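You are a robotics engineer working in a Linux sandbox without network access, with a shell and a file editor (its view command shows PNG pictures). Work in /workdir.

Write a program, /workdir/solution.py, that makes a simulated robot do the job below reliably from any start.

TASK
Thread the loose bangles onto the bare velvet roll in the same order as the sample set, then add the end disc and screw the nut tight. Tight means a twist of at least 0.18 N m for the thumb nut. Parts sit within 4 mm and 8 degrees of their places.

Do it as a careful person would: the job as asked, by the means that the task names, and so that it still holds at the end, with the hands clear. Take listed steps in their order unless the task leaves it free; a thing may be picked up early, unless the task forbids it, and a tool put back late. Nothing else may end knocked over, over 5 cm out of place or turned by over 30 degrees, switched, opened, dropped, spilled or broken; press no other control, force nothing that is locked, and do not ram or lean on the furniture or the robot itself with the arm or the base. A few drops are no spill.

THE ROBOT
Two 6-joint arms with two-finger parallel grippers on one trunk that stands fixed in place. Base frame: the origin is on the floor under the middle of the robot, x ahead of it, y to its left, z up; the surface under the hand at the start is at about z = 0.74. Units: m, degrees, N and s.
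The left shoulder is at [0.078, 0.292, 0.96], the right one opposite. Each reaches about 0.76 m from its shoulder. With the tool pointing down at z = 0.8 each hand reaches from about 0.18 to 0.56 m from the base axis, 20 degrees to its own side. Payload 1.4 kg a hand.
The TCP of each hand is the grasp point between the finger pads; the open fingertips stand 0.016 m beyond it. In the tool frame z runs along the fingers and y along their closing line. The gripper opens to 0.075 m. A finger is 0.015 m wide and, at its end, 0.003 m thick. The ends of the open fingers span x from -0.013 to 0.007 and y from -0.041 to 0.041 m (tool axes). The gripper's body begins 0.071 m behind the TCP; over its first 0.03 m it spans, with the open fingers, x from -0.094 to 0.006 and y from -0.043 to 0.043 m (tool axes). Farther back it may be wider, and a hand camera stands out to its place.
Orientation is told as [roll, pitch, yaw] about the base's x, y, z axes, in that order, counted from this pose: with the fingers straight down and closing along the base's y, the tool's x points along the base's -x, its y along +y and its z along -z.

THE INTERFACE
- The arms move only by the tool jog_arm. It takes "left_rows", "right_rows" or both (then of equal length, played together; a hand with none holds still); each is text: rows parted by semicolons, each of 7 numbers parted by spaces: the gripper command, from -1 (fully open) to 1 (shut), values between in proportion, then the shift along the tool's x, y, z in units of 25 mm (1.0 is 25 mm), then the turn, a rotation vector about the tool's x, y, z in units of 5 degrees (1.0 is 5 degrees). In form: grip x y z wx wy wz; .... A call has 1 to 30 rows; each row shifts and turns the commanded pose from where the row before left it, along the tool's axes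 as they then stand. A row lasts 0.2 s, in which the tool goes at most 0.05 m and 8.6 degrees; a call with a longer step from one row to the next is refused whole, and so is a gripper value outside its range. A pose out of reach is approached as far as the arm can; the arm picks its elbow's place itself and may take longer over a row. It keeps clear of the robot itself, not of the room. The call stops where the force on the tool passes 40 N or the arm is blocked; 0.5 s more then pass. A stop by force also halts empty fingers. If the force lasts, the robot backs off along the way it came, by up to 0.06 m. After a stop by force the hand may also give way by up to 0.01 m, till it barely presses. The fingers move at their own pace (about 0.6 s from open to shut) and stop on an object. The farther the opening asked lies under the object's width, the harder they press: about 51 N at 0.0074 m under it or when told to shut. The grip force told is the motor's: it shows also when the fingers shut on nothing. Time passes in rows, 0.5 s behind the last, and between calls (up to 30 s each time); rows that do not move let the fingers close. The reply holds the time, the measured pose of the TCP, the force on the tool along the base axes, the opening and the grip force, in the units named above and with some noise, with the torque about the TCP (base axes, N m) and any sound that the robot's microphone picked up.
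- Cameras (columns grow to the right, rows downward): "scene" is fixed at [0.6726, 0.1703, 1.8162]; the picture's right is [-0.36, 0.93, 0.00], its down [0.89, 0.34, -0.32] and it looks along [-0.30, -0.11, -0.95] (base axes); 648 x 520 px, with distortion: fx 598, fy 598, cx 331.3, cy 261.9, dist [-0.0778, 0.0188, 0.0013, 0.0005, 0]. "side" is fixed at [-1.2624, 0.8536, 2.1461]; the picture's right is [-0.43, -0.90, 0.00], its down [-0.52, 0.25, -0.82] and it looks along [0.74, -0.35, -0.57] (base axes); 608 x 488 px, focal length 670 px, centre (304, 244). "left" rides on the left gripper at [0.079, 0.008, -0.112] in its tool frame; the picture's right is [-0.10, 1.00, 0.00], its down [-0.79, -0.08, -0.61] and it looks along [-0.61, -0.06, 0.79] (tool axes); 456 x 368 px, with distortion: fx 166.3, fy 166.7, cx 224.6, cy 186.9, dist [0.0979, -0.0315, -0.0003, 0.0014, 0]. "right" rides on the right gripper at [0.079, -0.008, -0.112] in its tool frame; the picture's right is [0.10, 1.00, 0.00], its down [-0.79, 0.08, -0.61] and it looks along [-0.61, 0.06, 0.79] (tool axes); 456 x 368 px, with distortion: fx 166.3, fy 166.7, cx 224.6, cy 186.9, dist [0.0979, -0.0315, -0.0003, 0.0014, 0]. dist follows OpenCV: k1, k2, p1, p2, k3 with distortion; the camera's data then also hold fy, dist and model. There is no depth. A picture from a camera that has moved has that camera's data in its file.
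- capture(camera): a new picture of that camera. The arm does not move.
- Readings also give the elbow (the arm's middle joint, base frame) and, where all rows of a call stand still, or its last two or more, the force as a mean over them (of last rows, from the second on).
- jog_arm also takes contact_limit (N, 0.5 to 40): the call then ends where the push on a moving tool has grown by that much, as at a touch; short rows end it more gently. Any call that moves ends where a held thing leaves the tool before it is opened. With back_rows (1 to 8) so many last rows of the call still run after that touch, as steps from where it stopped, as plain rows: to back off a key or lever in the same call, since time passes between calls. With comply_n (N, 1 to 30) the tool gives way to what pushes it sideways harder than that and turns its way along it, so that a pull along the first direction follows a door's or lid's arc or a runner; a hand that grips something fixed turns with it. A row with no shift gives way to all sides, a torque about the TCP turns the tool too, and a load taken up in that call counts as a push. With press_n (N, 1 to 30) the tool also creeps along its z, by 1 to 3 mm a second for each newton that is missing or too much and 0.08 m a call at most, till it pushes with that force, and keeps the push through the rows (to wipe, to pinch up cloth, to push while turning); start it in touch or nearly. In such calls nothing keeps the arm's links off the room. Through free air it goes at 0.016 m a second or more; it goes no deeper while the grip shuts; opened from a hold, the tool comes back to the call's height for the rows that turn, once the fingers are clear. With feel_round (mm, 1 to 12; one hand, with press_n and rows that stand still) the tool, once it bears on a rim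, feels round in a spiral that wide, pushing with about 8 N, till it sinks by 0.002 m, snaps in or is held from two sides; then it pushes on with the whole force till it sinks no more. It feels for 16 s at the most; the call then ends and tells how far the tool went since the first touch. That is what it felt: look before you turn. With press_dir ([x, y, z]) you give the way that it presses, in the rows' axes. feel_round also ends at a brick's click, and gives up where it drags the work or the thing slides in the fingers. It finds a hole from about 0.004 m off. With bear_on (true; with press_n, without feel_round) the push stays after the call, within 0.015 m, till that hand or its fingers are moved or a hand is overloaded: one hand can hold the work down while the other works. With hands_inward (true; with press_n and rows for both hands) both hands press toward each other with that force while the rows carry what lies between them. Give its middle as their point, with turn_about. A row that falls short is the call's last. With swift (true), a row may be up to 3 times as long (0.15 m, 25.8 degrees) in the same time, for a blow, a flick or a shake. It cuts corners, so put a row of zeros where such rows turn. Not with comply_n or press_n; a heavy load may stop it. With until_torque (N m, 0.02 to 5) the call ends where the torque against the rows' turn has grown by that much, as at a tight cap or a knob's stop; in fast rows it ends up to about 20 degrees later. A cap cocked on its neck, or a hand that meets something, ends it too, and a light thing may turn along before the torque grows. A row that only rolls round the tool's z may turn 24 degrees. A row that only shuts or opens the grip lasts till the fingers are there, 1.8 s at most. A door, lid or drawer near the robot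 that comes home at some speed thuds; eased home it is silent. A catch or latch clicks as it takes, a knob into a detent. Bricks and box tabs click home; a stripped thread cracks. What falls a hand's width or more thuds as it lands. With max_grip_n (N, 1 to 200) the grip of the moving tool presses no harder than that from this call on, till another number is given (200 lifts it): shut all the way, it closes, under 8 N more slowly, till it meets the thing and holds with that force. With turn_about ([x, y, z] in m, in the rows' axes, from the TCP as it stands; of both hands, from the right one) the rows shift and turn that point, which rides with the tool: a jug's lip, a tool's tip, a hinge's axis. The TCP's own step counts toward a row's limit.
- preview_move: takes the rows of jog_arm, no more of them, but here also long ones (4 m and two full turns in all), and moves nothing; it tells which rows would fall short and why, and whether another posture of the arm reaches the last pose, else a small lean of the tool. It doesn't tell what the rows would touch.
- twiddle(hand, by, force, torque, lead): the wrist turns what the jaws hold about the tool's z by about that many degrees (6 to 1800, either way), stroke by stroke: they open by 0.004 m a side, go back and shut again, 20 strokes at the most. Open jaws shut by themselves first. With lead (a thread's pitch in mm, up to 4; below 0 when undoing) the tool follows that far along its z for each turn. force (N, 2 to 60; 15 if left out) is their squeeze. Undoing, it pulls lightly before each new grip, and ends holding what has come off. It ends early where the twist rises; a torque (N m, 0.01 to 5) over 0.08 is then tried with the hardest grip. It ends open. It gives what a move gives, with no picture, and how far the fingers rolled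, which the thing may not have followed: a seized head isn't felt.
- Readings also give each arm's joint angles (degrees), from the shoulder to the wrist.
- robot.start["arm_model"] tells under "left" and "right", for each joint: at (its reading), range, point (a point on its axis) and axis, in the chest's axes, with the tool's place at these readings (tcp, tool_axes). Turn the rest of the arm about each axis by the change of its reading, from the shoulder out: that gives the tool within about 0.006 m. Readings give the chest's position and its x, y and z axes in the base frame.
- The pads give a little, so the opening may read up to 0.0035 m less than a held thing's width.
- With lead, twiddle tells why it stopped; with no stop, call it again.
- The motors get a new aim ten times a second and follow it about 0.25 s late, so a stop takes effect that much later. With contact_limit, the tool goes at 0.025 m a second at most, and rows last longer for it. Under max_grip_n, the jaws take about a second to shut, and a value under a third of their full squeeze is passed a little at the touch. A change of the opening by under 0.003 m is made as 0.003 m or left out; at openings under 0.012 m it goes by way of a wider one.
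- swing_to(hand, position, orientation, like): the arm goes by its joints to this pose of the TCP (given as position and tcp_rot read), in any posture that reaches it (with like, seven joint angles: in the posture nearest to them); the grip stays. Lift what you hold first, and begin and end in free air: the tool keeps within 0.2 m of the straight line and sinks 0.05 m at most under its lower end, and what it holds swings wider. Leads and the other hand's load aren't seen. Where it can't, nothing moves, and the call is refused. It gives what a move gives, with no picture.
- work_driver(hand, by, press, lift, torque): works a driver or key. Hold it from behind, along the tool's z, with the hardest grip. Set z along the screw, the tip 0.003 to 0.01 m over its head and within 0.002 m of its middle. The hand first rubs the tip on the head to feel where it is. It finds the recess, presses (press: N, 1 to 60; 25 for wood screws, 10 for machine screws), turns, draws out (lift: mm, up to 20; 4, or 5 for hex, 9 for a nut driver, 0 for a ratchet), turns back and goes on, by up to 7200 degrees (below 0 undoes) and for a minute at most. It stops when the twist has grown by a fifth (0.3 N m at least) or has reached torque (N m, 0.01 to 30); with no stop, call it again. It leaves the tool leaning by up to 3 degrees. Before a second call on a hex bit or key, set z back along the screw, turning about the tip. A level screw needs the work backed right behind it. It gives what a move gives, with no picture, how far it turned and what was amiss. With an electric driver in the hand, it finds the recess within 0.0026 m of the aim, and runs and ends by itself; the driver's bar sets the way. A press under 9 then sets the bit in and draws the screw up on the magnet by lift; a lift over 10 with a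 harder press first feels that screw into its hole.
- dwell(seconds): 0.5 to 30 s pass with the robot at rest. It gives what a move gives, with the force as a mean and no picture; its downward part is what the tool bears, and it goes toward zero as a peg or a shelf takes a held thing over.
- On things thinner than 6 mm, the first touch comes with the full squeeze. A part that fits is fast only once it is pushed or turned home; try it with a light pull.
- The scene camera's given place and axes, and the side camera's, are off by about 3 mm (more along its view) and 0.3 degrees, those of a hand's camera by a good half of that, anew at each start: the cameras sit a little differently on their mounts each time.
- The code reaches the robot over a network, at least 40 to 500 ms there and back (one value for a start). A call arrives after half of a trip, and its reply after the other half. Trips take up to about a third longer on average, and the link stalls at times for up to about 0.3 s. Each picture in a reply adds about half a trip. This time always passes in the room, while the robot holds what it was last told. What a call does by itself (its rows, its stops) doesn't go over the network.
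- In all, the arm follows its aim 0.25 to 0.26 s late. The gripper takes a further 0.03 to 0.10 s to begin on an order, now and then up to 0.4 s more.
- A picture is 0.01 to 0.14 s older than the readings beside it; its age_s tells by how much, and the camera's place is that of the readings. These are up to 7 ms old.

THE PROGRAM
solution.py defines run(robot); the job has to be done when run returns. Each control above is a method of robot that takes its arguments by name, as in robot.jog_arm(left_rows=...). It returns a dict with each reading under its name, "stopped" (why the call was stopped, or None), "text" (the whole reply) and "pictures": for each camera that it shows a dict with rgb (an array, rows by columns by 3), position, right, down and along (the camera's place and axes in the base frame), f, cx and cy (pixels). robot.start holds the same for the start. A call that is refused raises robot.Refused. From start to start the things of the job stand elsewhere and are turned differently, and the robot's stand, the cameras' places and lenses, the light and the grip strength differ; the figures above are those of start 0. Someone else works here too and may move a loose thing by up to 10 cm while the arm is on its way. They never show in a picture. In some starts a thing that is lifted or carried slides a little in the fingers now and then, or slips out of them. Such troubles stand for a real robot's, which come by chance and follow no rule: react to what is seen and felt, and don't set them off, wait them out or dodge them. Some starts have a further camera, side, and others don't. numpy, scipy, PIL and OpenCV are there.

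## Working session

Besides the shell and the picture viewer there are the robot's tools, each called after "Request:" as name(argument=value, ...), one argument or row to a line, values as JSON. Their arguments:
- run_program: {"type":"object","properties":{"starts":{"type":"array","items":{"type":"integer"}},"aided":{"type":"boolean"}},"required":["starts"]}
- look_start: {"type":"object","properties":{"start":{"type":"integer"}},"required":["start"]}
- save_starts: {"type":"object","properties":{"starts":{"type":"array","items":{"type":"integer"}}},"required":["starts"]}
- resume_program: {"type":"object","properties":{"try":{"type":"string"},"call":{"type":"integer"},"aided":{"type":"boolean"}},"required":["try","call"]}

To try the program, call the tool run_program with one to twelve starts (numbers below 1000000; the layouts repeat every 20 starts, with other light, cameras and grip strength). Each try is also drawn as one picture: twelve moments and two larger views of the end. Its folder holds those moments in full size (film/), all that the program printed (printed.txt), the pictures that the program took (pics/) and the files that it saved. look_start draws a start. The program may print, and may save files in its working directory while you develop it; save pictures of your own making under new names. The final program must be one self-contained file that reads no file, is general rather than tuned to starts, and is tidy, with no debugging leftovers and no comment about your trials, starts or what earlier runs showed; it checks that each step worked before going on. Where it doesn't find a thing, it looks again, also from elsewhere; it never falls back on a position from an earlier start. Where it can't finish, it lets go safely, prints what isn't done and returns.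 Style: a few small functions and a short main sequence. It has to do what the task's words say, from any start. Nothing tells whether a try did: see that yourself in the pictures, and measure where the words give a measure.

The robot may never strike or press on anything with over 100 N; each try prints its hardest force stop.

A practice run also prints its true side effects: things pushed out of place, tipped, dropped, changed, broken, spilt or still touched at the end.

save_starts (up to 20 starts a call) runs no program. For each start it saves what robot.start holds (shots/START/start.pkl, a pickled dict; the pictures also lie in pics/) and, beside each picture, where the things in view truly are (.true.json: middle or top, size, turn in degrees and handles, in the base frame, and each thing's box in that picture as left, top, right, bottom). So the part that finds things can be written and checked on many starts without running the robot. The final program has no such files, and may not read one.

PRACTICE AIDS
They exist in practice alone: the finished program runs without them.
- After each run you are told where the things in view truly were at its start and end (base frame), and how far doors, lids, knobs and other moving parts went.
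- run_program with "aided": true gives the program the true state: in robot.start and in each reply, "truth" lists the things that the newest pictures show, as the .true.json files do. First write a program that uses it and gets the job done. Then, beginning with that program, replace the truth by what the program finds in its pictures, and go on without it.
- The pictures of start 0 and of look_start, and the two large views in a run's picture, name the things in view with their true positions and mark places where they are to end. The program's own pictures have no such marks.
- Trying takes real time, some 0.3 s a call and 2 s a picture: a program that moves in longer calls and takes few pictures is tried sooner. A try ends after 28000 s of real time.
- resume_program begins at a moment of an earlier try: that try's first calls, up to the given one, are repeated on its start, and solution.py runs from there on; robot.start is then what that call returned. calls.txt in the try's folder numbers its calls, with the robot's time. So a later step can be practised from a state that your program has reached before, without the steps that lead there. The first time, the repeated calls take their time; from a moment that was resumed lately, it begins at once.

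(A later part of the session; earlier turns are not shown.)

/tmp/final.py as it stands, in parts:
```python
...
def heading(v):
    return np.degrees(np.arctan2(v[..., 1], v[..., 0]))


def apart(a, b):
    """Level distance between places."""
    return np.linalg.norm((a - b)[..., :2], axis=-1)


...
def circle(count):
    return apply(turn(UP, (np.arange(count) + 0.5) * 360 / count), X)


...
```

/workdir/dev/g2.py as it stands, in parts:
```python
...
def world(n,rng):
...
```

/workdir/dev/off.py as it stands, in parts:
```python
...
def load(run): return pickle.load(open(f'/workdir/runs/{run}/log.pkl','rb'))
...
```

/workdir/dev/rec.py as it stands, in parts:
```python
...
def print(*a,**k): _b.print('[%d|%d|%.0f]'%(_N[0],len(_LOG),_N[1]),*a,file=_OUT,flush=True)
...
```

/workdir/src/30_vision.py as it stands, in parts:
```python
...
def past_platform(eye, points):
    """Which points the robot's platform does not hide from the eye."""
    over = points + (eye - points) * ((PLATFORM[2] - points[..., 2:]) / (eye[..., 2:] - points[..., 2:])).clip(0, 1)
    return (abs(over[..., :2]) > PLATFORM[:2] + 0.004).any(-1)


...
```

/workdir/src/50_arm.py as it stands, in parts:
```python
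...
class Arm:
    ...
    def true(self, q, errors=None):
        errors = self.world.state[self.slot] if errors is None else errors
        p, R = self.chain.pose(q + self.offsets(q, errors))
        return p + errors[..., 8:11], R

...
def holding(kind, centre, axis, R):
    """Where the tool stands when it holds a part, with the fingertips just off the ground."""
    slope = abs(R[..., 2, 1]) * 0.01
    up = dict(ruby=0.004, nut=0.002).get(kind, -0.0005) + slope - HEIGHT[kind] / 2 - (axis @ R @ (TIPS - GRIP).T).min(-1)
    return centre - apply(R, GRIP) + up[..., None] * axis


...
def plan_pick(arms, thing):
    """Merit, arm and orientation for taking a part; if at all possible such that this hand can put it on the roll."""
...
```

```bash
cd /workdir && sed -n 1,330p src/60_job.py
```

```text
# ---------------------------------------------------------------- finding things

TOUR = [(0.27, 0.39, 10), (0.45, 0.39, 75), (0.40, 0.39, -40), (0.47, 0.25, -80),
        (0.36, 0.24, 35), (0.27, 0.20, -10), (0.44, 0.08, -95), (0.27, 0.04, -15)]


def tour(arms):
    """Pictures from all over the table."""
    shots, shift = [], next(arms[0].world.shifts)
    for arm in sorted(arms, key=lambda arm: arm.parked):
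        for x, y, yaw in TOUR:
            place = np.array([x + 0.02 * shift, arm.out * (y - 0.04 * abs(shift)), TRAVEL])
            arm.visit(place, tool_axes(arm.out * (yaw + 12 * shift), 0))
            shots.append((arm.picture(), arm))
    return shots


def calibrate(world, shots):
    """Learn the arms' errors from the coloured bangles, which show plainly even in a wrongly placed picture."""
    for view in itertools.starmap(View, shots):
        sights = [sight for sight in loose_parts(view, ["green"]) if sight.kind in HUES and sight.quality > 0.68]
        world.take_in(view, world.match(sights, 0.1))
    world.things.clear()


def map_stands(world, shots):
    for kind in sorted({"roll", "sample"} - set(world.stands)):
        seen = []
        for view in itertools.starmap(View, shots):
            view.screens = []
            sights = [recognise_stand(view, kind, guess) for guess in stand_guesses(view)]
            seen += [(sight, view) for sight in sights if sight.quality > 0.45]
        if seen:
            support = [sum(b.quality - 0.4 for b, _ in seen if apart(a.centre, b.centre) < 0.015) + a.quality for a, _ in seen]
            sight, view = seen[np.argmax(support)]
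            world.stands[kind] = Thing(world, sight)
            world.take_in(view, {world.stands[kind]: sight})


def map_parts(world, shots):
    world.things.clear()
    for view in itertools.starmap(View, shots):
        world.take_in(view, world.match(loose_parts(view), 0.05))
    dbg('map', world)


def survey(arms):
    """Learn the arms' errors, and put the stands and the loose parts on the map."""
    world = arms[0].world
    for _ in range(3):
        shots = tour(arms)
        calibrate(world, shots)
        map_stands(world, shots)
        if len(world.stands) == 2:
            return map_parts(world, shots)
    raise Setback("the roll or the sample set is not in sight")


def side_views(arms, thing):
    """Poses from which a stand shows from the side, the best first."""
    lean, height, back = dict(sample=(32.0, 0.14, 0.085), roll=(28.0, 0.225, 0.07))[thing.kind]
    options = []
    for arm in arms:
        R = tool_axes(heading(thing.place - arm.chain.shoulder) + YAWS, lean)
        p = thing.place + height * UP - back * unit(R[..., 2] * [1, 1, 0])
        values = merit(arm, p, R, rise=0) - hidden(arm, p, R, thing.place + 0.05 * UP, thing) / 4
        options += [(value, arm, *pose) for value, *pose in zip(values, p, R) if value > -50]
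    return [option[1:] for option in sorted(options, key=lambda option: -option[0])]


def find_stand(view, kind):
    """A stand as it shows in this picture; if it has been moved, the map is put right."""
    world = view.arm.world
    thing, other = world.stands[kind], world.stands["roll" if kind == "sample" else "sample"]
    view.screens = [screen for screen in view.screens if (screen[1] != thing.place).any()]
    sight = fit_stand(view, kind, thing.place, world.stack, sway=1)
    if sight.quality < 0.5:
        guesses = [guess for guess in stand_guesses(view) if apart(guess, thing.place) < 0.12]
        guesses = [guess for guess in guesses if apart(guess, other.place) > 0.08]
        sight = best_of([sight] + [fit_stand(view, kind, guess, world.stack) for guess in guesses])
    dbg('stand', view, sight, thing)
    if sight.quality < 0.4:
        raise Setback(f"the {kind} does not show")
    if apart(sight.centre, thing.place) > 0.005:
        thing.put(sight.centre)
    return sight


def side_looks(arms, kind, watcher=None):
    """A stand as it shows from one side after another; a hand that is watching it looks first."""
    for rank in [None] * bool(watcher) + [0, 4, 8, 2, 6, 1]:
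        with contextlib.suppress(Setback):
            arm = watcher
            if rank is not None:
                poses = side_views(arms, arms[0].world.stands[kind])
                if not poses:
                    return
                arm, p, R = poses[rank % len(poses)]
                arm.visit(p, R)
            view = arm.look()
            yield view, find_stand(view, kind)


def read_sample(arms):
    """The order of the sample set, once two readings agree."""
    seen = []
    for view, sample in side_looks(arms, "sample"):
        order = read_stack(view, sample)
        dbg('read', view, sample, order)
        if order and order in seen:
            return order
        seen.append(order)
    raise Setback("the sample set cannot be read")


# ---------------------------------------------------------------- taking and carrying parts

BESIDE = 0.0265  # how far from the roll's axis a fingertip passes its side
SQUEEZE = dict(disc=(0.063, 0.054), nut=(0.034, 0.023))


def inspect(arm, thing, R, kind):
    """Hover over what may be a part of this kind, and look at it and its neighbours.

    What does not show from three sides is taken off the map.
    """
    world = arm.world
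    arm.visit(holding(thing.kind, thing.place, thing.axis, R) + HOVER * UP, R)
    view = arm.look()
    own = recognise_close(view, kind, thing.place)
    pairs = world.match(loose_parts(view, known=[own] * bool(apart(own.centre, thing.place) < 0.015)), 0.05)
    for other, sight in pairs.items():
        if apart(other.place, sight.centre) > 0.01:
            other.put(sight.centre)
    thing.loosen(0.003)
    world.take_in(view, pairs)
    dbg('inspect', view, pairs.get(thing), thing)
    if thing in pairs and pairs[thing].kind == thing.kind == kind:
        return True
    thing.blocked.append(R[:, 1])
    if thing not in pairs and len(thing.blocked) > 2:
        world.things.remove(thing)
    return False


def candidates(world, kind):
    """Parts taken to be of this kind; else those of which the map has more than the set needs."""
    surplus = Counter(thing.kind for thing in world.things) + Counter(world.stack) - Counter(world.parts)
    return ([thing for thing in world.things if thing.kind == kind]
            or [thing for thing in world.things if surplus[thing.kind] and len(thing.blocked) < 2])


def find_part(arms, kind):
    """A part of this kind, seen from close by; where the map has none, the table is searched anew."""
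    def promise(plan):
        return plan[0] + 100 * min(plan[3].votes[kind], 0.3) - 25 * len(plan[3].blocked)

    world = arms[0].world
    for search in (False, True):
        if search:
            map_parts(world, tour(arms))
        for _ in range(9):
            plans = [(*plan_pick(arms, thing), thing) for thing in candidates(world, kind)]
            plans = [plan for plan in plans if plan[0] > -50]
            if not plans:
                break
            _, arm, R, thing = max(plans, key=promise)
            if inspect(arm, thing, R, kind):
                return thing
    raise Setback(f"no {kind} part is found within reach")


def track(arm, thing):
    """Put the map right by a close look at a part; did it show?"""
    view = arm.look()
    sight = Sight(thing.kind, *fit_near(view, SHAPES[thing.kind], thing.place, thing.axis, 1 if thing.kind == "nut" else 3))
    dbg('track', view, sight, thing)
    if sight.quality > 0.35 and apart(sight.centre, thing.place) < 0.01:
        thing.loosen(0.001)
        arm.world.take_in(view, {thing: sight})
        return True


def pick(arms, thing):
    """Take a part from outside with a light grip, and lift it; returns the arm that holds it."""
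    world, kind = thing.world, thing.kind
    value, arm, R = plan_pick(arms, thing)
    if value < -50:
        raise Setback(f"the {kind} part is out of reach")
    tilt = frame(thing.axis).T @ R
    thing.blocked.append(R[:, 1])
    arm.visit(holding(kind, thing.place, thing.axis, R) + HOVER * UP, R)
    for rise, within in ((0.012, 0.004), (0.003, 0.0015)):
        R = frame(thing.axis) @ tilt
        arm.settle(holding(kind, thing.place, thing.axis, R) + (HEIGHT[kind] + rise) * UP, R, within)
        if not track(arm, thing):
            raise Setback(f"the {kind} part is not where it was")
    for _ in range(2):
        p, R = arm.true(arm.q)
        arm.sink(max(0, (p - holding(kind, thing.place, thing.axis, R))[2]))
    track(arm, thing)
    dbg('grip', arm, thing)
    p, R = arm.true(arm.q)
    if np.linalg.norm((p - holding(kind, thing.place, thing.axis, R)) * [0.7, 0.7, 1]) > 0.005:
        raise Setback(f"the hand does not get to the {kind} part")
    arm.held = Held(kind, R.T @ (thing.place - p) * [1, 0, 1], np.degrees(np.arcsin(-R[:, 0] @ thing.axis)))
    arm.grip(*SQUEEZE.get(kind, (0.0655, 0.0618, 0.0582)))
    world.vacated += [thing.place] * (thing in world.things)
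    arm.slide(HOVER * UP)
    see_held(arm, arm.look())
    world.things = [other for other in world.things if other is not thing]
    return arm


def held_part(arm, shift=0.0, tip=0.0):
    """Shape, middle and axis of the part in the hand; a bangle gives in the grip."""
    (p, R), (kind, centre, lean) = arm.true(arm.q), arm.held
    shape = SHAPES[kind].squeezed(R[:, 1], min(1, arm.reply["finger_gap"] / 0.062) if kind in BANGLES else 1)
    return shape, p + R @ (centre + shift), R @ tool_axes(0, lean + tip)[2]


def see_held(arm, view):
    """Measure how the part sits in the fingers, and return its middle; the nut is too small to show its tilt."""
    (p, R), kind = arm.true(arm.q), arm.held.kind
    sway, tips = (0.5, [0]) if kind == "nut" else (3, [0, -15, 15])
    fits = [fit(view, *held_part(arm), slack=0.003, sway=sway)]
    if fits[0][2] < (0.5 if kind in BANGLES else 0.65):
        fits += [fit_near(view, *held_part(arm, rise * UP, tip), 2 * sway) for rise in (0, 0.004) for tip in tips]
    middle, axis, quality = max(fits, key=lambda found: found[2])
    dbg('held', view, Sight(kind, middle, axis, quality), arm)
    loose = arm.reply["finger_force"] < 0.25 and (quality < 0.55 or (middle - p) @ R[:, 2] > 0.02)
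    empty = view.gap < arm.gap + 0.0017 if kind in SQUEEZE else loose
    if empty:
        arm.held = None
    if empty or quality < 0.35:
        raise Setback(f"the {kind} part is not in the fingers")
    arm.held = Held(kind, R.T @ (middle - p), arm.held.lean if kind == "nut" else np.degrees(np.arcsin(-R[:, 0] @ axis)))
    arm.aside += 0.3 * (arm.held.centre[1] - arm.aside)
    return middle


def let_go(arm):
    arm.grip(OPEN)
    arm.held = None
    arm.follow(arm.column(*arm.true(arm.q)))


def free_spots(world):
    """Clear places on the board, between the roll and the parts that lie on it; nearest to the robot's middle first."""
    roll = world.stands["roll"].place
    ends = [thing.place for thing in world.things + [world.stands["sample"]]] + world.vacated
    spots = np.array([roll + (end - roll) * share for end in ends for share in np.linspace(0.3, 1, 8)])
    room = np.min([apart(spots, thing.place) - (0.08 if thing.kind in HEIGHT else 0.12)
                   for thing in world.things + list(world.stands.values())], axis=0)
    spots = spots[room > 0] * [1, 1, 0] + BOARD * UP
    return spots[np.argsort(apart(spots, np.array([0.33, 0, 0])))]


def set_down(arm):
    """Lay the part in the hand on a clear place from which it can go onto the roll, or else where it came from."""
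    world, kind = arm.world, arm.held.kind
    thing = Thing(world, Sight(kind, world.vacated[-1], UP, 0))
    leans = np.unique(np.clip(arm.held.lean, [-38, -20, -4], 36))
    for spot, lean in itertools.product([*free_spots(world), world.vacated[-1]], leans):
        thing.put(spot)
        centre = thing.place + (0.002 + 0.03 * np.sin(np.radians(abs(arm.held.lean - lean)))) * UP
        value, yaw = plan_carry(arm, centre, lean)
        if value > -50 and (spot is world.vacated[-1] or plan_pick([arm, arm.other], thing)[0] > -5):
            R = tool_axes(yaw, lean)
            p = centre - R @ arm.held.centre
            dbg('set down', kind, arm.side, centre, lean)
            arm.visit(p + HOVER * UP, R)
            for rise in (0.015, 0.004, 0):
                arm.settle(p + rise * UP, R)
            thing.votes[kind] = 1
            world.things.append(thing)
            return let_go(arm)
    raise Setback(f"there is no clear place for the {kind} part")


# ---------------------------------------------------------------- putting parts on the roll

def roll_top(view, last):
    """The roll itself, without the loosely seated bangles; where its top is hidden, it keeps the lean it was `last` seen with."""
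    world = view.arm.world
    last, sway = (last, 0.2) if last else (find_stand(view, "roll"), 1)
    view.screens = [screen for screen in view.screens if (screen[1] != world.stands["roll"].place).any()]
    if world.stack:
        high = (0.166 if "disc" in world.stack else stack_top(world.stack)) - BASE_TOP
        view.screens.append((tube(8, 33, high * 1000), last.centre + (BASE_TOP + high / 2) * last.axis, last.axis))
    shape = stand(*{"disc"} & set(world.stack))
    return Sight("roll", *fit(view, shape, last.centre, last.axis, slack=0.003, sway=sway, plain=False))


def see_across(arm, top, last):
    """The roll and the part in this hand, as the other hand sees them; `top` is where this hand sees the roll's top."""
    view, (p, R) = arm.other.look(), arm.true(arm.q)
    screens, (shape, middle, axis) = view.screens, held_part(arm)
    tips = [p + R @ [-0.003, side * (arm.reply["finger_gap"] / 2 + 0.003), 0.016] for side in (1, -1)]
    view.screens = screens + [(shape, middle, axis)] + [(FINGER_SHAPE, tip, -R[:, 2]) for tip in tips]
    roll = roll_top(view, last)
    shift = roll.centre + ROLL_TOP * roll.axis - top
    view.screens = screens + [(FINGER_SHAPE, tip + shift, -R[:, 2]) for tip in tips]
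    found = fit(view, shape, middle + shift, axis, slack=0.004, sway=2)
    return view, roll, Sight(arm.held.kind, *(found if found[2] > 0.35 else fit_near(view, shape, middle + shift, axis, 2)))


def sureness(view, point):
    """A camera is sure of a point only across its line of sight."""
    ray = unit(point - view.eye)
    level = unit(np.cross(ray, UP))
    return np.outer(level, level) + 0.03 * (np.eye(3) - 0.9 * np.outer(ray, ray))


def offsets(arm, watched):
    """Again and again: where the part in the hand is from the top of the roll, and whether all cameras agree on it.

    The first looks, from higher up, show the roll best, and all later fits start from them.
    """
    first, first_across, bias = None, None, np.zeros(3)  # `bias`: what the other hand's view last added to this hand's
    while True:
        view = arm.look()
        middle = see_held(arm, view)
        view.screens.append(held_part(arm))
        own = roll_top(view, first)
        first, top = first or own, own.centre + ROLL_TOP * own.axis
        sure = not watched
        across = part = other = None  # DEV
```

```bash
cd /workdir && cat dev/f8.py && cat src/40_world.py
```

```text
from g2 import *
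def dbg(*a): pass
for seed in range(int(sys.argv[1]),int(sys.argv[1])+6):
    rng=np.random.default_rng(seed); W,arms,b=world(4,rng); s=''
    for t in W.things+list(W.stands.values()): W.state[t.slot[0]]-=.013
    t=min(W.things,key=lambda t:apart(t.place,np.array([.19,.046,0])))
    for x in(.184,.187,.19,.193):
        W.state[t.slot[0]]=x
        val,arm,R=plan_pick(arms,t); p=holding(t.kind,t.place,t.axis,R)
        s+='  | %.3f v%4.0f %s L%3.0f vis %.2f'%(x,val,arm.side[0],np.degrees(np.arcsin(-R[:,0]@t.axis)),past_platform(p+R@arm.mount[0],t.place+.029*circle(24)).mean())
    print(seed,W.state[[1,2,3,4,5]].round(1),s,flush=True)


# ---------------------------------------------------------------- map and self-calibration

# How far an arm's readings may be off: six joint offsets, two sags, the mount, the camera's place and turn.
DOUBT = np.array([0.5, 1, 1, 3.5, 2, 3.5, 0.5, 0.4] + [0.01] * 3 + [0.002] * 3 + [0.2] * 3)
PLAY = np.array([0.06, 0.06, 0.06, 0.1, 0.1, 0.1])  # degrees of backlash


class Thing:
    """A part or a stand on the map; its place is kept in the world's filter."""

    def __init__(self, world, sight):
        self.world, self.slot = world, len(world.state) + np.arange(3)
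        self.votes = Counter({sight.kind: 0})
        self.blocked = []  # closing lines with which it could not be seen or taken
        world.state, world.cover = np.append(world.state, sight.centre), np.pad(world.cover, (0, 3))
        self.put(sight.centre)

    @property
    def kind(self):
        return self.votes.most_common(1)[0][0]

    @property
    def place(self):
        return self.world.state[self.slot]

    @property
    def axis(self):
        return unit(self.tilts) if angle(unit(self.tilts), UP) > 5 else UP

    def put(self, place):
        """Forget where it was: it lies about here, on the board or the table, or hangs on the roll."""
        loose = self.kind in HEIGHT
        cover = self.world.cover
        cover[self.slot] = cover[:, self.slot] = 0
        cover[self.slot, self.slot] = np.square([0.05, 0.05, 0.007 if loose else 0.0005])
        low = BOARD + (HEIGHT[self.kind] / 2 - 0.002 if loose else 0)
        self.world.state[self.slot] = [*place[:2], place[2] if loose and place[2] > BOARD + 0.1 else low]
        self.tilts = 1e-6 * UP  # weighted sum of the axes seen

    def loosen(self, by):
        """Let the next pictures count for more than the earlier ones."""
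        self.world.cover[self.slot, self.slot] += by ** 2
        self.tilts = unit(self.tilts) * 0.1


class World:
    """One Kalman filter for both arms' errors and the places of all things seen."""

    def __init__(self):
        self.state, self.cover = np.zeros(2 * len(DOUBT)), np.diag(np.tile(DOUBT, 2) ** 2)
        self.things, self.stands, self.vacated = [], {}, []
        self.stack, self.parts = (), ()  # the parts on the roll, and all that belong there
        self.caught = None  # a part that hangs aslant on the roll
        self.shifts = itertools.cycle([0, 1, -1])  # each tour of the table looks from other places

    def screens(self):
        return [(stand(*(self.stack if kind == "roll" else FULL)), thing.place, UP) for kind, thing in self.stands.items()]

    def match(self, sights, reach):
        """Pair sights with the things on the map; what is not on it yet is added."""
        pairs = {}
        for sight in sights:
            def distance(thing):
                return apart(thing.place, sight.centre) * (1 if thing.kind == sight.kind else reach / 0.035)

            thing = min(self.things, key=distance, default=None)
            if thing is None or distance(thing) > reach:
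                thing = Thing(self, sight)
                self.things.append(thing)
            pairs.setdefault(thing, sight)
        return pairs

    def take_in(self, view, pairs):
        """Learn from what one picture shows; the nearer a thing, the more its kind and tilt count."""
        points = []
        for thing, sight in pairs.items():
            weight = (sight.quality * 0.3 / np.linalg.norm(sight.centre - view.eye)) ** 3
            thing.votes[sight.kind] += weight
            for height in [0.0, ROLL_TOP] if sight.kind == "roll" else [0.0]:
                points.append((thing, height, view.axes.T @ (sight.centre + height * sight.axis - view.eye)))
            if sight.kind == thing.kind:
                thing.tilts = thing.tilts + weight * sight.axis
        if points:
            self.update(view.arm, view.q, points)

    def update(self, arm, q, sights):
        """Take in points seen from joint angles `q`: (thing, height above its place, point in the camera's frame)."""
        state = self.state
        self.cover[arm.slot[:6], arm.slot[:6]] += 0.02 ** 2  # the offsets change a little with the posture
        for _ in range(3):
            trials = state[arm.slot] + np.vstack([0 * DOUBT, np.diag(DOUBT * 1e-3)])
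            eyes, axes = arm.camera(q, trials)
            H, miss = np.zeros((len(sights), 3, len(state))), np.zeros((len(sights), 3))
            noise = np.zeros((len(sights), 3, len(sights), 3))
            for i, (thing, height, point) in enumerate(sights):
                expected = apply(axes.transpose(0, 2, 1), state[thing.slot] + height * UP - eyes)
                H[i][:, arm.slot] = (expected[1:] - expected[0]).T / (DOUBT * 1e-3)
                H[i][:, thing.slot], miss[i] = axes[0].T, point - expected[0]
                far, depth = np.linalg.norm(point), dict(nut=0.04, pearl=0.025, ruby=0.02, sample=0.03).get(thing.kind, 0.01)
                own = (0.0003 ** 2 + (0.002 * far) ** 2) * np.eye(3)
                own += depth ** 2 * (1 + (far / 0.25) ** 2) * np.outer(point, point)
                noise[i, :, i] = own * max(1, miss[i] @ np.linalg.solve(own, miss[i]) / 9 if state is not self.state else 1)
            H, noise = H.reshape(-1, len(state)), noise.reshape(miss.size, -1)
            play = H[:, arm.slot[:6]] * PLAY
            gain = np.linalg.solve(H @ self.cover @ H.T + noise + play @ play.T, H @ self.cover).T
            state = self.state + gain @ (miss.ravel() + H @ (state - self.state))
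        self.state, self.cover = state, self.cover - gain @ H @ self.cover
        self.cover = (self.cover + self.cover.T) / 2
```

```bash
cd /workdir && cat > dev/f9.py <<'EOF'
from g2 import *
import g2
def dbg(*a): pass
G=plan_pick.__globals__
mode=sys.argv[1]
if 'y' in mode: G['YAWS']=np.arange(-130.,131,5)
if 'l' in mode: G['LEANS']=np.arange(-60.,80,3)
for seed in (1,2,5,7,10):
    rng=np.random.default_rng(seed); W,arms,b=world(4,rng); s=''
    for t in W.things+list(W.stands.values()): W.state[t.slot[0]]-=.013
    t=min(W.things,key=lambda t:apart(t.place,np.array([.19,.046,0])))
    for x in(.184,.19,.196):
        W.state[t.slot[0]]=x
        val,arm,R=plan_pick(arms,t); p=holding(t.kind,t.place,t.axis,R)
        s+='  | %.3f v%4.0f %s L%3.0f Y%4.0f vis %.2f'%(x,val,arm.side[0],np.degrees(np.arcsin(-R[:,0]@t.axis)),heading(R[:,1])-90,past_platform(p+R@arm.mount[0],t.place+.029*circle(24)).mean())
    print(seed,W.state[[1,2,3,4,5]].round(1),s,flush=True)
EOF
cd dev && (time python3 f9.py n > /tmp/n.txt 2>&1 &) ; time python3 f9.py yl > /tmp/yl.txt 2>&1; cat /tmp/n.txt; echo; cat /tmp/yl.txt; cd ..; grep -n "PLATFORM *=" -r src; python3 - <<'EOF'
import json,glob
for s in (4,1004):
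    for f in glob.glob(f'shots/{s}/**/*scene*.true.json',recursive=True)[:1]:
        d=json.load(open(f)); 
        for t in (d if isinstance(d,list) else d.get('things',d)):
            if 'green' in str(t) or 'emerald' in str(t): print(s,t)
EOF
```

```text
1 [ 0.8  0.3 -4.6  1.8  1.6]   | 0.184 v -68 r L -8 Y -10 vis 0.00  | 0.190 v -68 r L -8 Y  19 vis 0.00  | 0.196 v -13 r L-20 Y  29 vis 1.00
2 [-0.5 -0.4 -8.5  3.6  4. ]   | 0.184 v -68 r L  0 Y   0 vis 0.00  | 0.190 v -41 r L-16 Y  19 vis 0.58  | 0.196 v -13 r L-20 Y  29 vis 1.00
5 [-1.3 -0.2  1.5  2.3  0.4]   | 0.184 v -50 l L -8 Y  -4 vis 0.00  | 0.190 v -27 l L-26 Y -13 vis 1.00  | 0.196 v -17 l L-26 Y -22 vis 1.00
7 [ 0.3 -0.3 -3.1 -0.9 -3.5]   | 0.184 v -50 l L -4 Y   6 vis 0.00  | 0.190 v -50 l L -8 Y   7 vis 0.00  | 0.196 v -17 l L-26 Y -22 vis 1.00
10 [-0.7 -0.8  0.9 -0.5  0.4]   | 0.184 v -50 l L -8 Y  -4 vis 0.00  | 0.190 v -27 l L-26 Y -13 vis 1.00  | 0.196 v -17 l L-26 Y -22 vis 1.00

1 [ 0.8  0.3 -4.6  1.8  1.6]   | 0.184 v -68 r L -6 Y -10 vis 0.00  | 0.190 v -66 r L-15 Y  19 vis 0.50  | 0.196 v -13 r L-18 Y  34 vis 1.00
2 [-0.5 -0.4 -8.5  3.6  4. ]   | 0.184 v -67 r L -3 Y  -5 vis 0.00  | 0.190 v -66 r L-15 Y  19 vis 0.50  | 0.196 v -22 r L-15 Y  29 vis 0.92
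5 [-1.3 -0.2  1.5  2.3  0.4]   | 0.184 v -68 l L-21 Y  -4 vis 0.50  | 0.190 v -24 l L-21 Y -13 vis 0.83  | 0.196 v -15 l L-21 Y -22 vis 1.00
7 [ 0.3 -0.3 -3.1 -0.9 -3.5]   | 0.184 v -50 l L -3 Y   1 vis 0.00  | 0.190 v -24 l L-21 Y  -8 vis 0.75  | 0.196 v -16 l L-24 Y -17 vis 1.00
10 [-0.7 -0.8  0.9 -0.5  0.4]   | 0.184 v -43 l L-21 Y  -9 vis 0.58  | 0.190 v -24 l L-21 Y -13 vis 0.83  | 0.196 v -15 l L-21 Y -22 vis 1.00
src/20_shapes.py:6:PLATFORM = np.array([0.16, 0.44, 0.852])  # upper front corner of the robot's platform
4 {'name': 'green silk bangle', 'centre': [0.203, 0.047, 0.756], 'size': [0.063, 0.063, 0.01], 'yaw': -88.0, 'tilt': 0, 'foot_top_z': [0.751, 0.76], 'box': [324, 182, 356, 211]}
4 {'name': 'green silk bangle', 'centre': [0.232, 0.472, 0.745], 'size': [0.063, 0.063, 0.01], 'yaw': -109.0, 'tilt': 0, 'foot_top_z': [0.74, 0.749], 'box': [476, 336, 510, 371]}
1004 {'name': 'green silk bangle', 'centre': [0.203, 0.047, 0.756], 'size': [0.063, 0.063, 0.01], 'yaw': -88.0, 'tilt': 0, 'foot_top_z': [0.751, 0.76], 'box': [348, 218, 374, 242]}
1004 {'name': 'green silk bangle', 'centre': [0.232, 0.472, 0.745], 'size': [0.063, 0.063, 0.01], 'yaw': -109.0, 'tilt': 0, 'foot_top_z': [0.74, 0.749], 'box': [395, 387, 423, 416]}
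real	0m15.023s
user	0m14.065s
sys	0m0.718s

real	1m9.365s
user	1m3.677s
sys	0m5.437s
```

```bash
cd /workdir && python3 dev/final.py /workdir/solution.py && python3 -m py_compile solution.py && wc -l solution.py && cp -r src src_037 && cp solution.py dev/final_037.py
```

```text
1686 lines
1686 solution.py
```

Request:
run_program(
  starts=[1023,1024],
  aided=false,
)

```text
start 1023: the program ran to its end; ended at 2566 s after 1308 calls; force stops 0; side effects: none; picture: runs/038_start1023/film.png
truly, at the start (base frame, m): bare bangle roll middle [0.528, -0.065, 0.841], turned -89.0 degrees; gold chain bangle middle [0.377, -0.235, 0.756], turned 166.0 degrees; teal silk bangle middle [0.406, 0.323, 0.746], turned -72.0 degrees; pearl bangle middle [0.502, -0.366, 0.756], turned -89.0 degrees; blue silk bangle middle [0.359, -0.138, 0.757], turned -133.0 degrees; green silk bangle middle [0.501, -0.271, 0.756], turned -89.0 degrees; broad ruby bangle middle [0.587, 0.063, 0.763], turned 163.0 degrees; green silk bangle middle [0.393, 0.233, 0.756], turned -89.0 degrees; blue silk bangle middle [0.496, 0.05, 0.757], turned -3.0 degrees; pearl bangle middle [0.523, 0.164, 0.756], turned -52.0 degrees; teal silk bangle middle [0.349, -0.38, 0.755], turned 88.0 degrees; gold chain bangle middle [0.388, 0.057, 0.756], turned 98.0 degrees; end disc middle [0.576, 0.271, 0.756], turned -22.0 degrees; thumb nut middle [0.411, -0.025, 0.761], turned -116.0 degrees; bangle set board middle [0.498, -0.066, 0.745], turned -89.0 degrees; sample bangle set middle [0.6, -0.279, 0.847], turned -89.0 degrees
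truly, at the end (base frame, m): bare bangle roll middle [0.518, -0.072, 0.841], turned -108.0 degrees; gold chain bangle middle [0.518, -0.072, 0.778], turned 157.0 degrees; teal silk bangle middle [0.519, -0.072, 0.887], turned -146.0 degrees; pearl bangle middle [0.519, -0.072, 0.799], turned -99.0 degrees; blue silk bangle middle [0.519, -0.072, 0.81], turned -157.0 degrees; green silk bangle middle [0.519, -0.072, 0.821], turned -73.0 degrees; broad ruby bangle middle [0.519, -0.072, 0.838], turned 114.0 degrees; green silk bangle middle [0.519, -0.072, 0.855], turned -157.0 degrees; blue silk bangle middle [0.519, -0.072, 0.865], turned -24.0 degrees; pearl bangle middle [0.519, -0.072, 0.876], turned -106.0 degrees; teal silk bangle middle [0.519, -0.072, 0.789], turned 141.0 degrees; gold chain bangle middle [0.519, -0.072, 0.898], turned 58.0 degrees; end disc middle [0.519, -0.072, 0.918], turned -29.0 degrees; thumb nut middle [0.518, -0.072, 0.933], turned -109.0 degrees
The set is threaded and the nut is tight.

start 1024: the program ran to its end; ended at 2189 s after 1168 calls; force stops 0; side effects: none; picture: runs/038_start1024/film.png
truly, at the start (base frame, m): bare bangle roll middle [0.375, 0.075, 0.841], turned -90.0 degrees; gold chain bangle middle [0.236, -0.128, 0.756], turned -177.0 degrees; teal silk bangle middle [0.347, 0.416, 0.757], turned -86.0 degrees; pearl bangle middle [0.407, -0.291, 0.752], turned -95.0 degrees; blue silk bangle middle [0.302, 0.194, 0.757], turned 3.0 degrees; green silk bangle middle [0.203, 0.047, 0.756], turned -88.0 degrees; broad ruby bangle middle [0.445, 0.244, 0.763], turned 119.0 degrees; green silk bangle middle [0.232, 0.472, 0.745], turned -109.0 degrees; blue silk bangle middle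 [0.245, -0.035, 0.757], turned -90.0 degrees; pearl bangle middle [0.325, 0.306, 0.756], turned -169.0 degrees; teal silk bangle middle [0.207, -0.222, 0.757], turned -55.0 degrees; gold chain bangle middle [0.245, 0.28, 0.756], turned -90.0 degrees; end disc middle [0.443, 0.473, 0.745], turned 92.0 degrees; thumb nut middle [0.318, -0.018, 0.761], turned 65.0 degrees; sample bangle set middle [0.444, -0.14, 0.847], turned -90.0 degrees; bangle set board middle [0.345, 0.075, 0.745], turned -90.0 degrees
truly, at the end (base frame, m): bare bangle roll middle [0.374, 0.077, 0.841], turned -92.0 degrees; gold chain bangle middle [0.373, 0.077, 0.898], turned 73.0 degrees; teal silk bangle middle [0.374, 0.077, 0.789], turned -153.0 degrees; pearl bangle middle [0.374, 0.076, 0.876], turned -51.0 degrees; blue silk bangle middle [0.374, 0.076, 0.81], turned 11.0 degrees; green silk bangle middle [0.374, 0.076, 0.855], turned -121.0 degrees; broad ruby bangle middle [0.374, 0.077, 0.838], turned 91.0 degrees; green silk bangle middle [0.374, 0.077, 0.821], turned -140.0 degrees; blue silk bangle middle [0.374, 0.076, 0.865], turned -55.0 degrees; pearl bangle middle [0.373, 0.077, 0.799], turned 118.0 degrees; teal silk bangle middle [0.373, 0.077, 0.887], turned 51.0 degrees; gold chain bangle middle [0.374, 0.076, 0.778], turned -82.0 degrees; end disc middle [0.373, 0.077, 0.918], turned 28.0 degrees; thumb nut middle [0.374, 0.077, 0.933], turned 117.0 degrees
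The set is threaded and the nut is tight.
```

```bash
cd /workdir && for s in 1023 1024; do echo == $s; cat runs/038_start$s/printed.txt; done; ls runs/038_start1023 runs/038_start1023/film
```

```text
== 1023
The set is threaded and the nut is tight.
== 1024
The set is threaded and the nut is tight.
runs/038_start1023:
calls.txt
film
film.png
pics
printed.txt
solution.py

runs/038_start1023/film:
00_0s.png
01_50s.png
02_144s.png
03_237s.png
04_370s.png
05_568s.png
06_876s.png
07_1080s.png
08_1335s.png
09_1644s.png
10_2129s.png
11_2566s.png
```

View /workdir/runs/038_start1023/film.png

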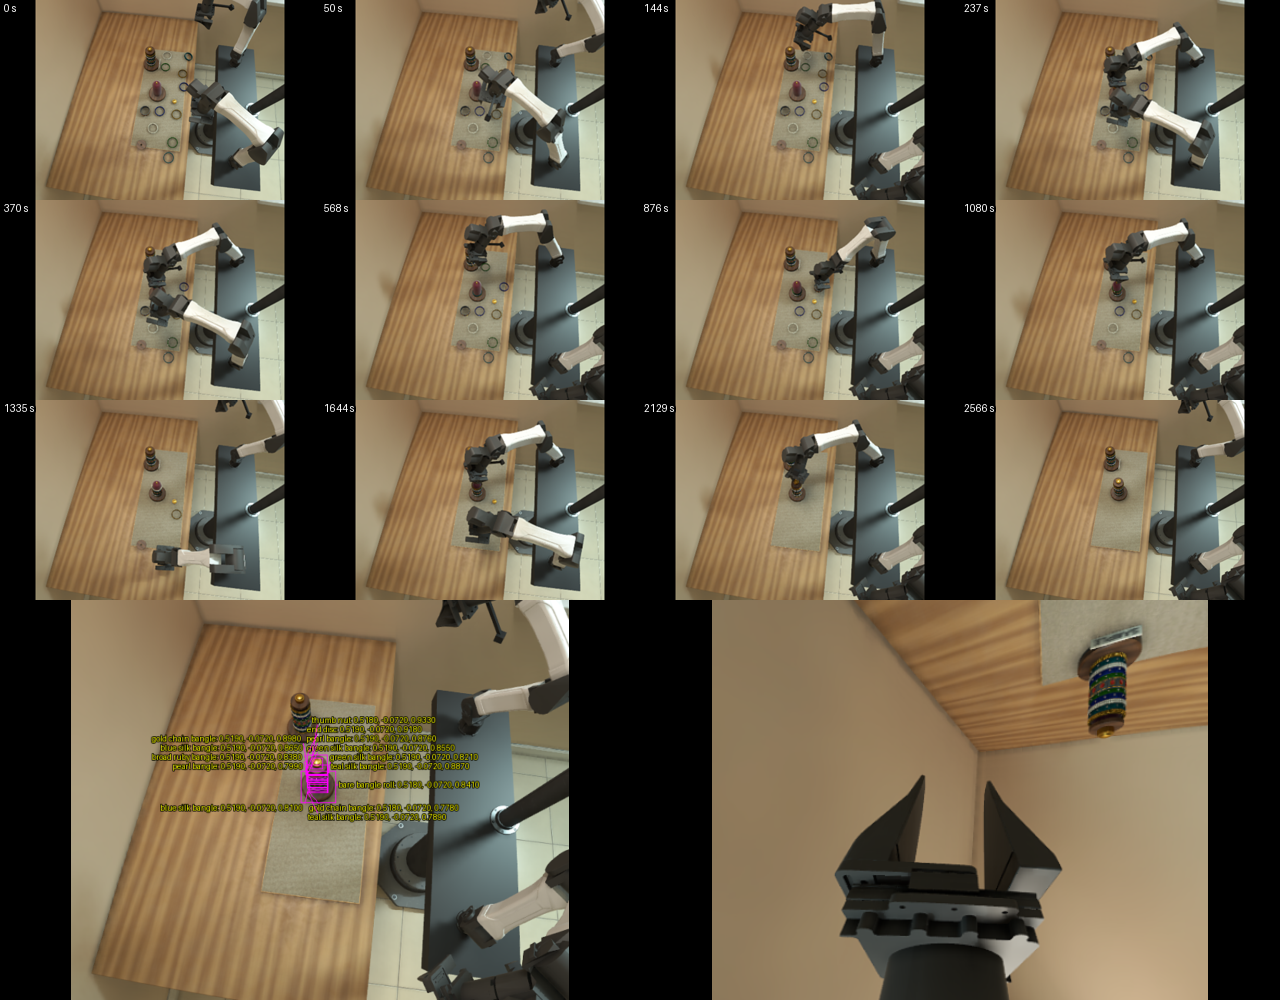

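```bash
cd /workdir && stat -c '%y %n' runs/036_*/printed.txt runs/038_*/printed.txt | sort | cut -c12-19,36- ; tail -30 runs/038_start1023/calls.txt | cut -c1-160 | tail -5
```

```text
05:58:59 runs/036_start1004/printed.txt
06:25:00 runs/036_start1003/printed.txt
06:37:15 runs/036_start1005/printed.txt
06:37:31 runs/036_start1002/printed.txt
06:38:12 runs/036_start1009/printed.txt
06:46:53 runs/036_start1001/printed.txt
06:51:33 runs/036_start1012/printed.txt
06:55:08 runs/036_start1000/printed.txt
06:55:56 runs/036_start1010/printed.txt
07:06:30 runs/036_start1007/printed.txt
07:09:52 runs/036_start1016/printed.txt
07:49:44 runs/036_start1006/printed.txt
09:21:10 runs/038_start1024/printed.txt
09:32:58 runs/038_start1023/printed.txt
1304 2549.6 s jog_arm
1305 2552.8 s jog_arm
1306 2555.0 s jog_arm
1307 2561.6 s jog_arm
1308 2566.4 s jog_arm
```

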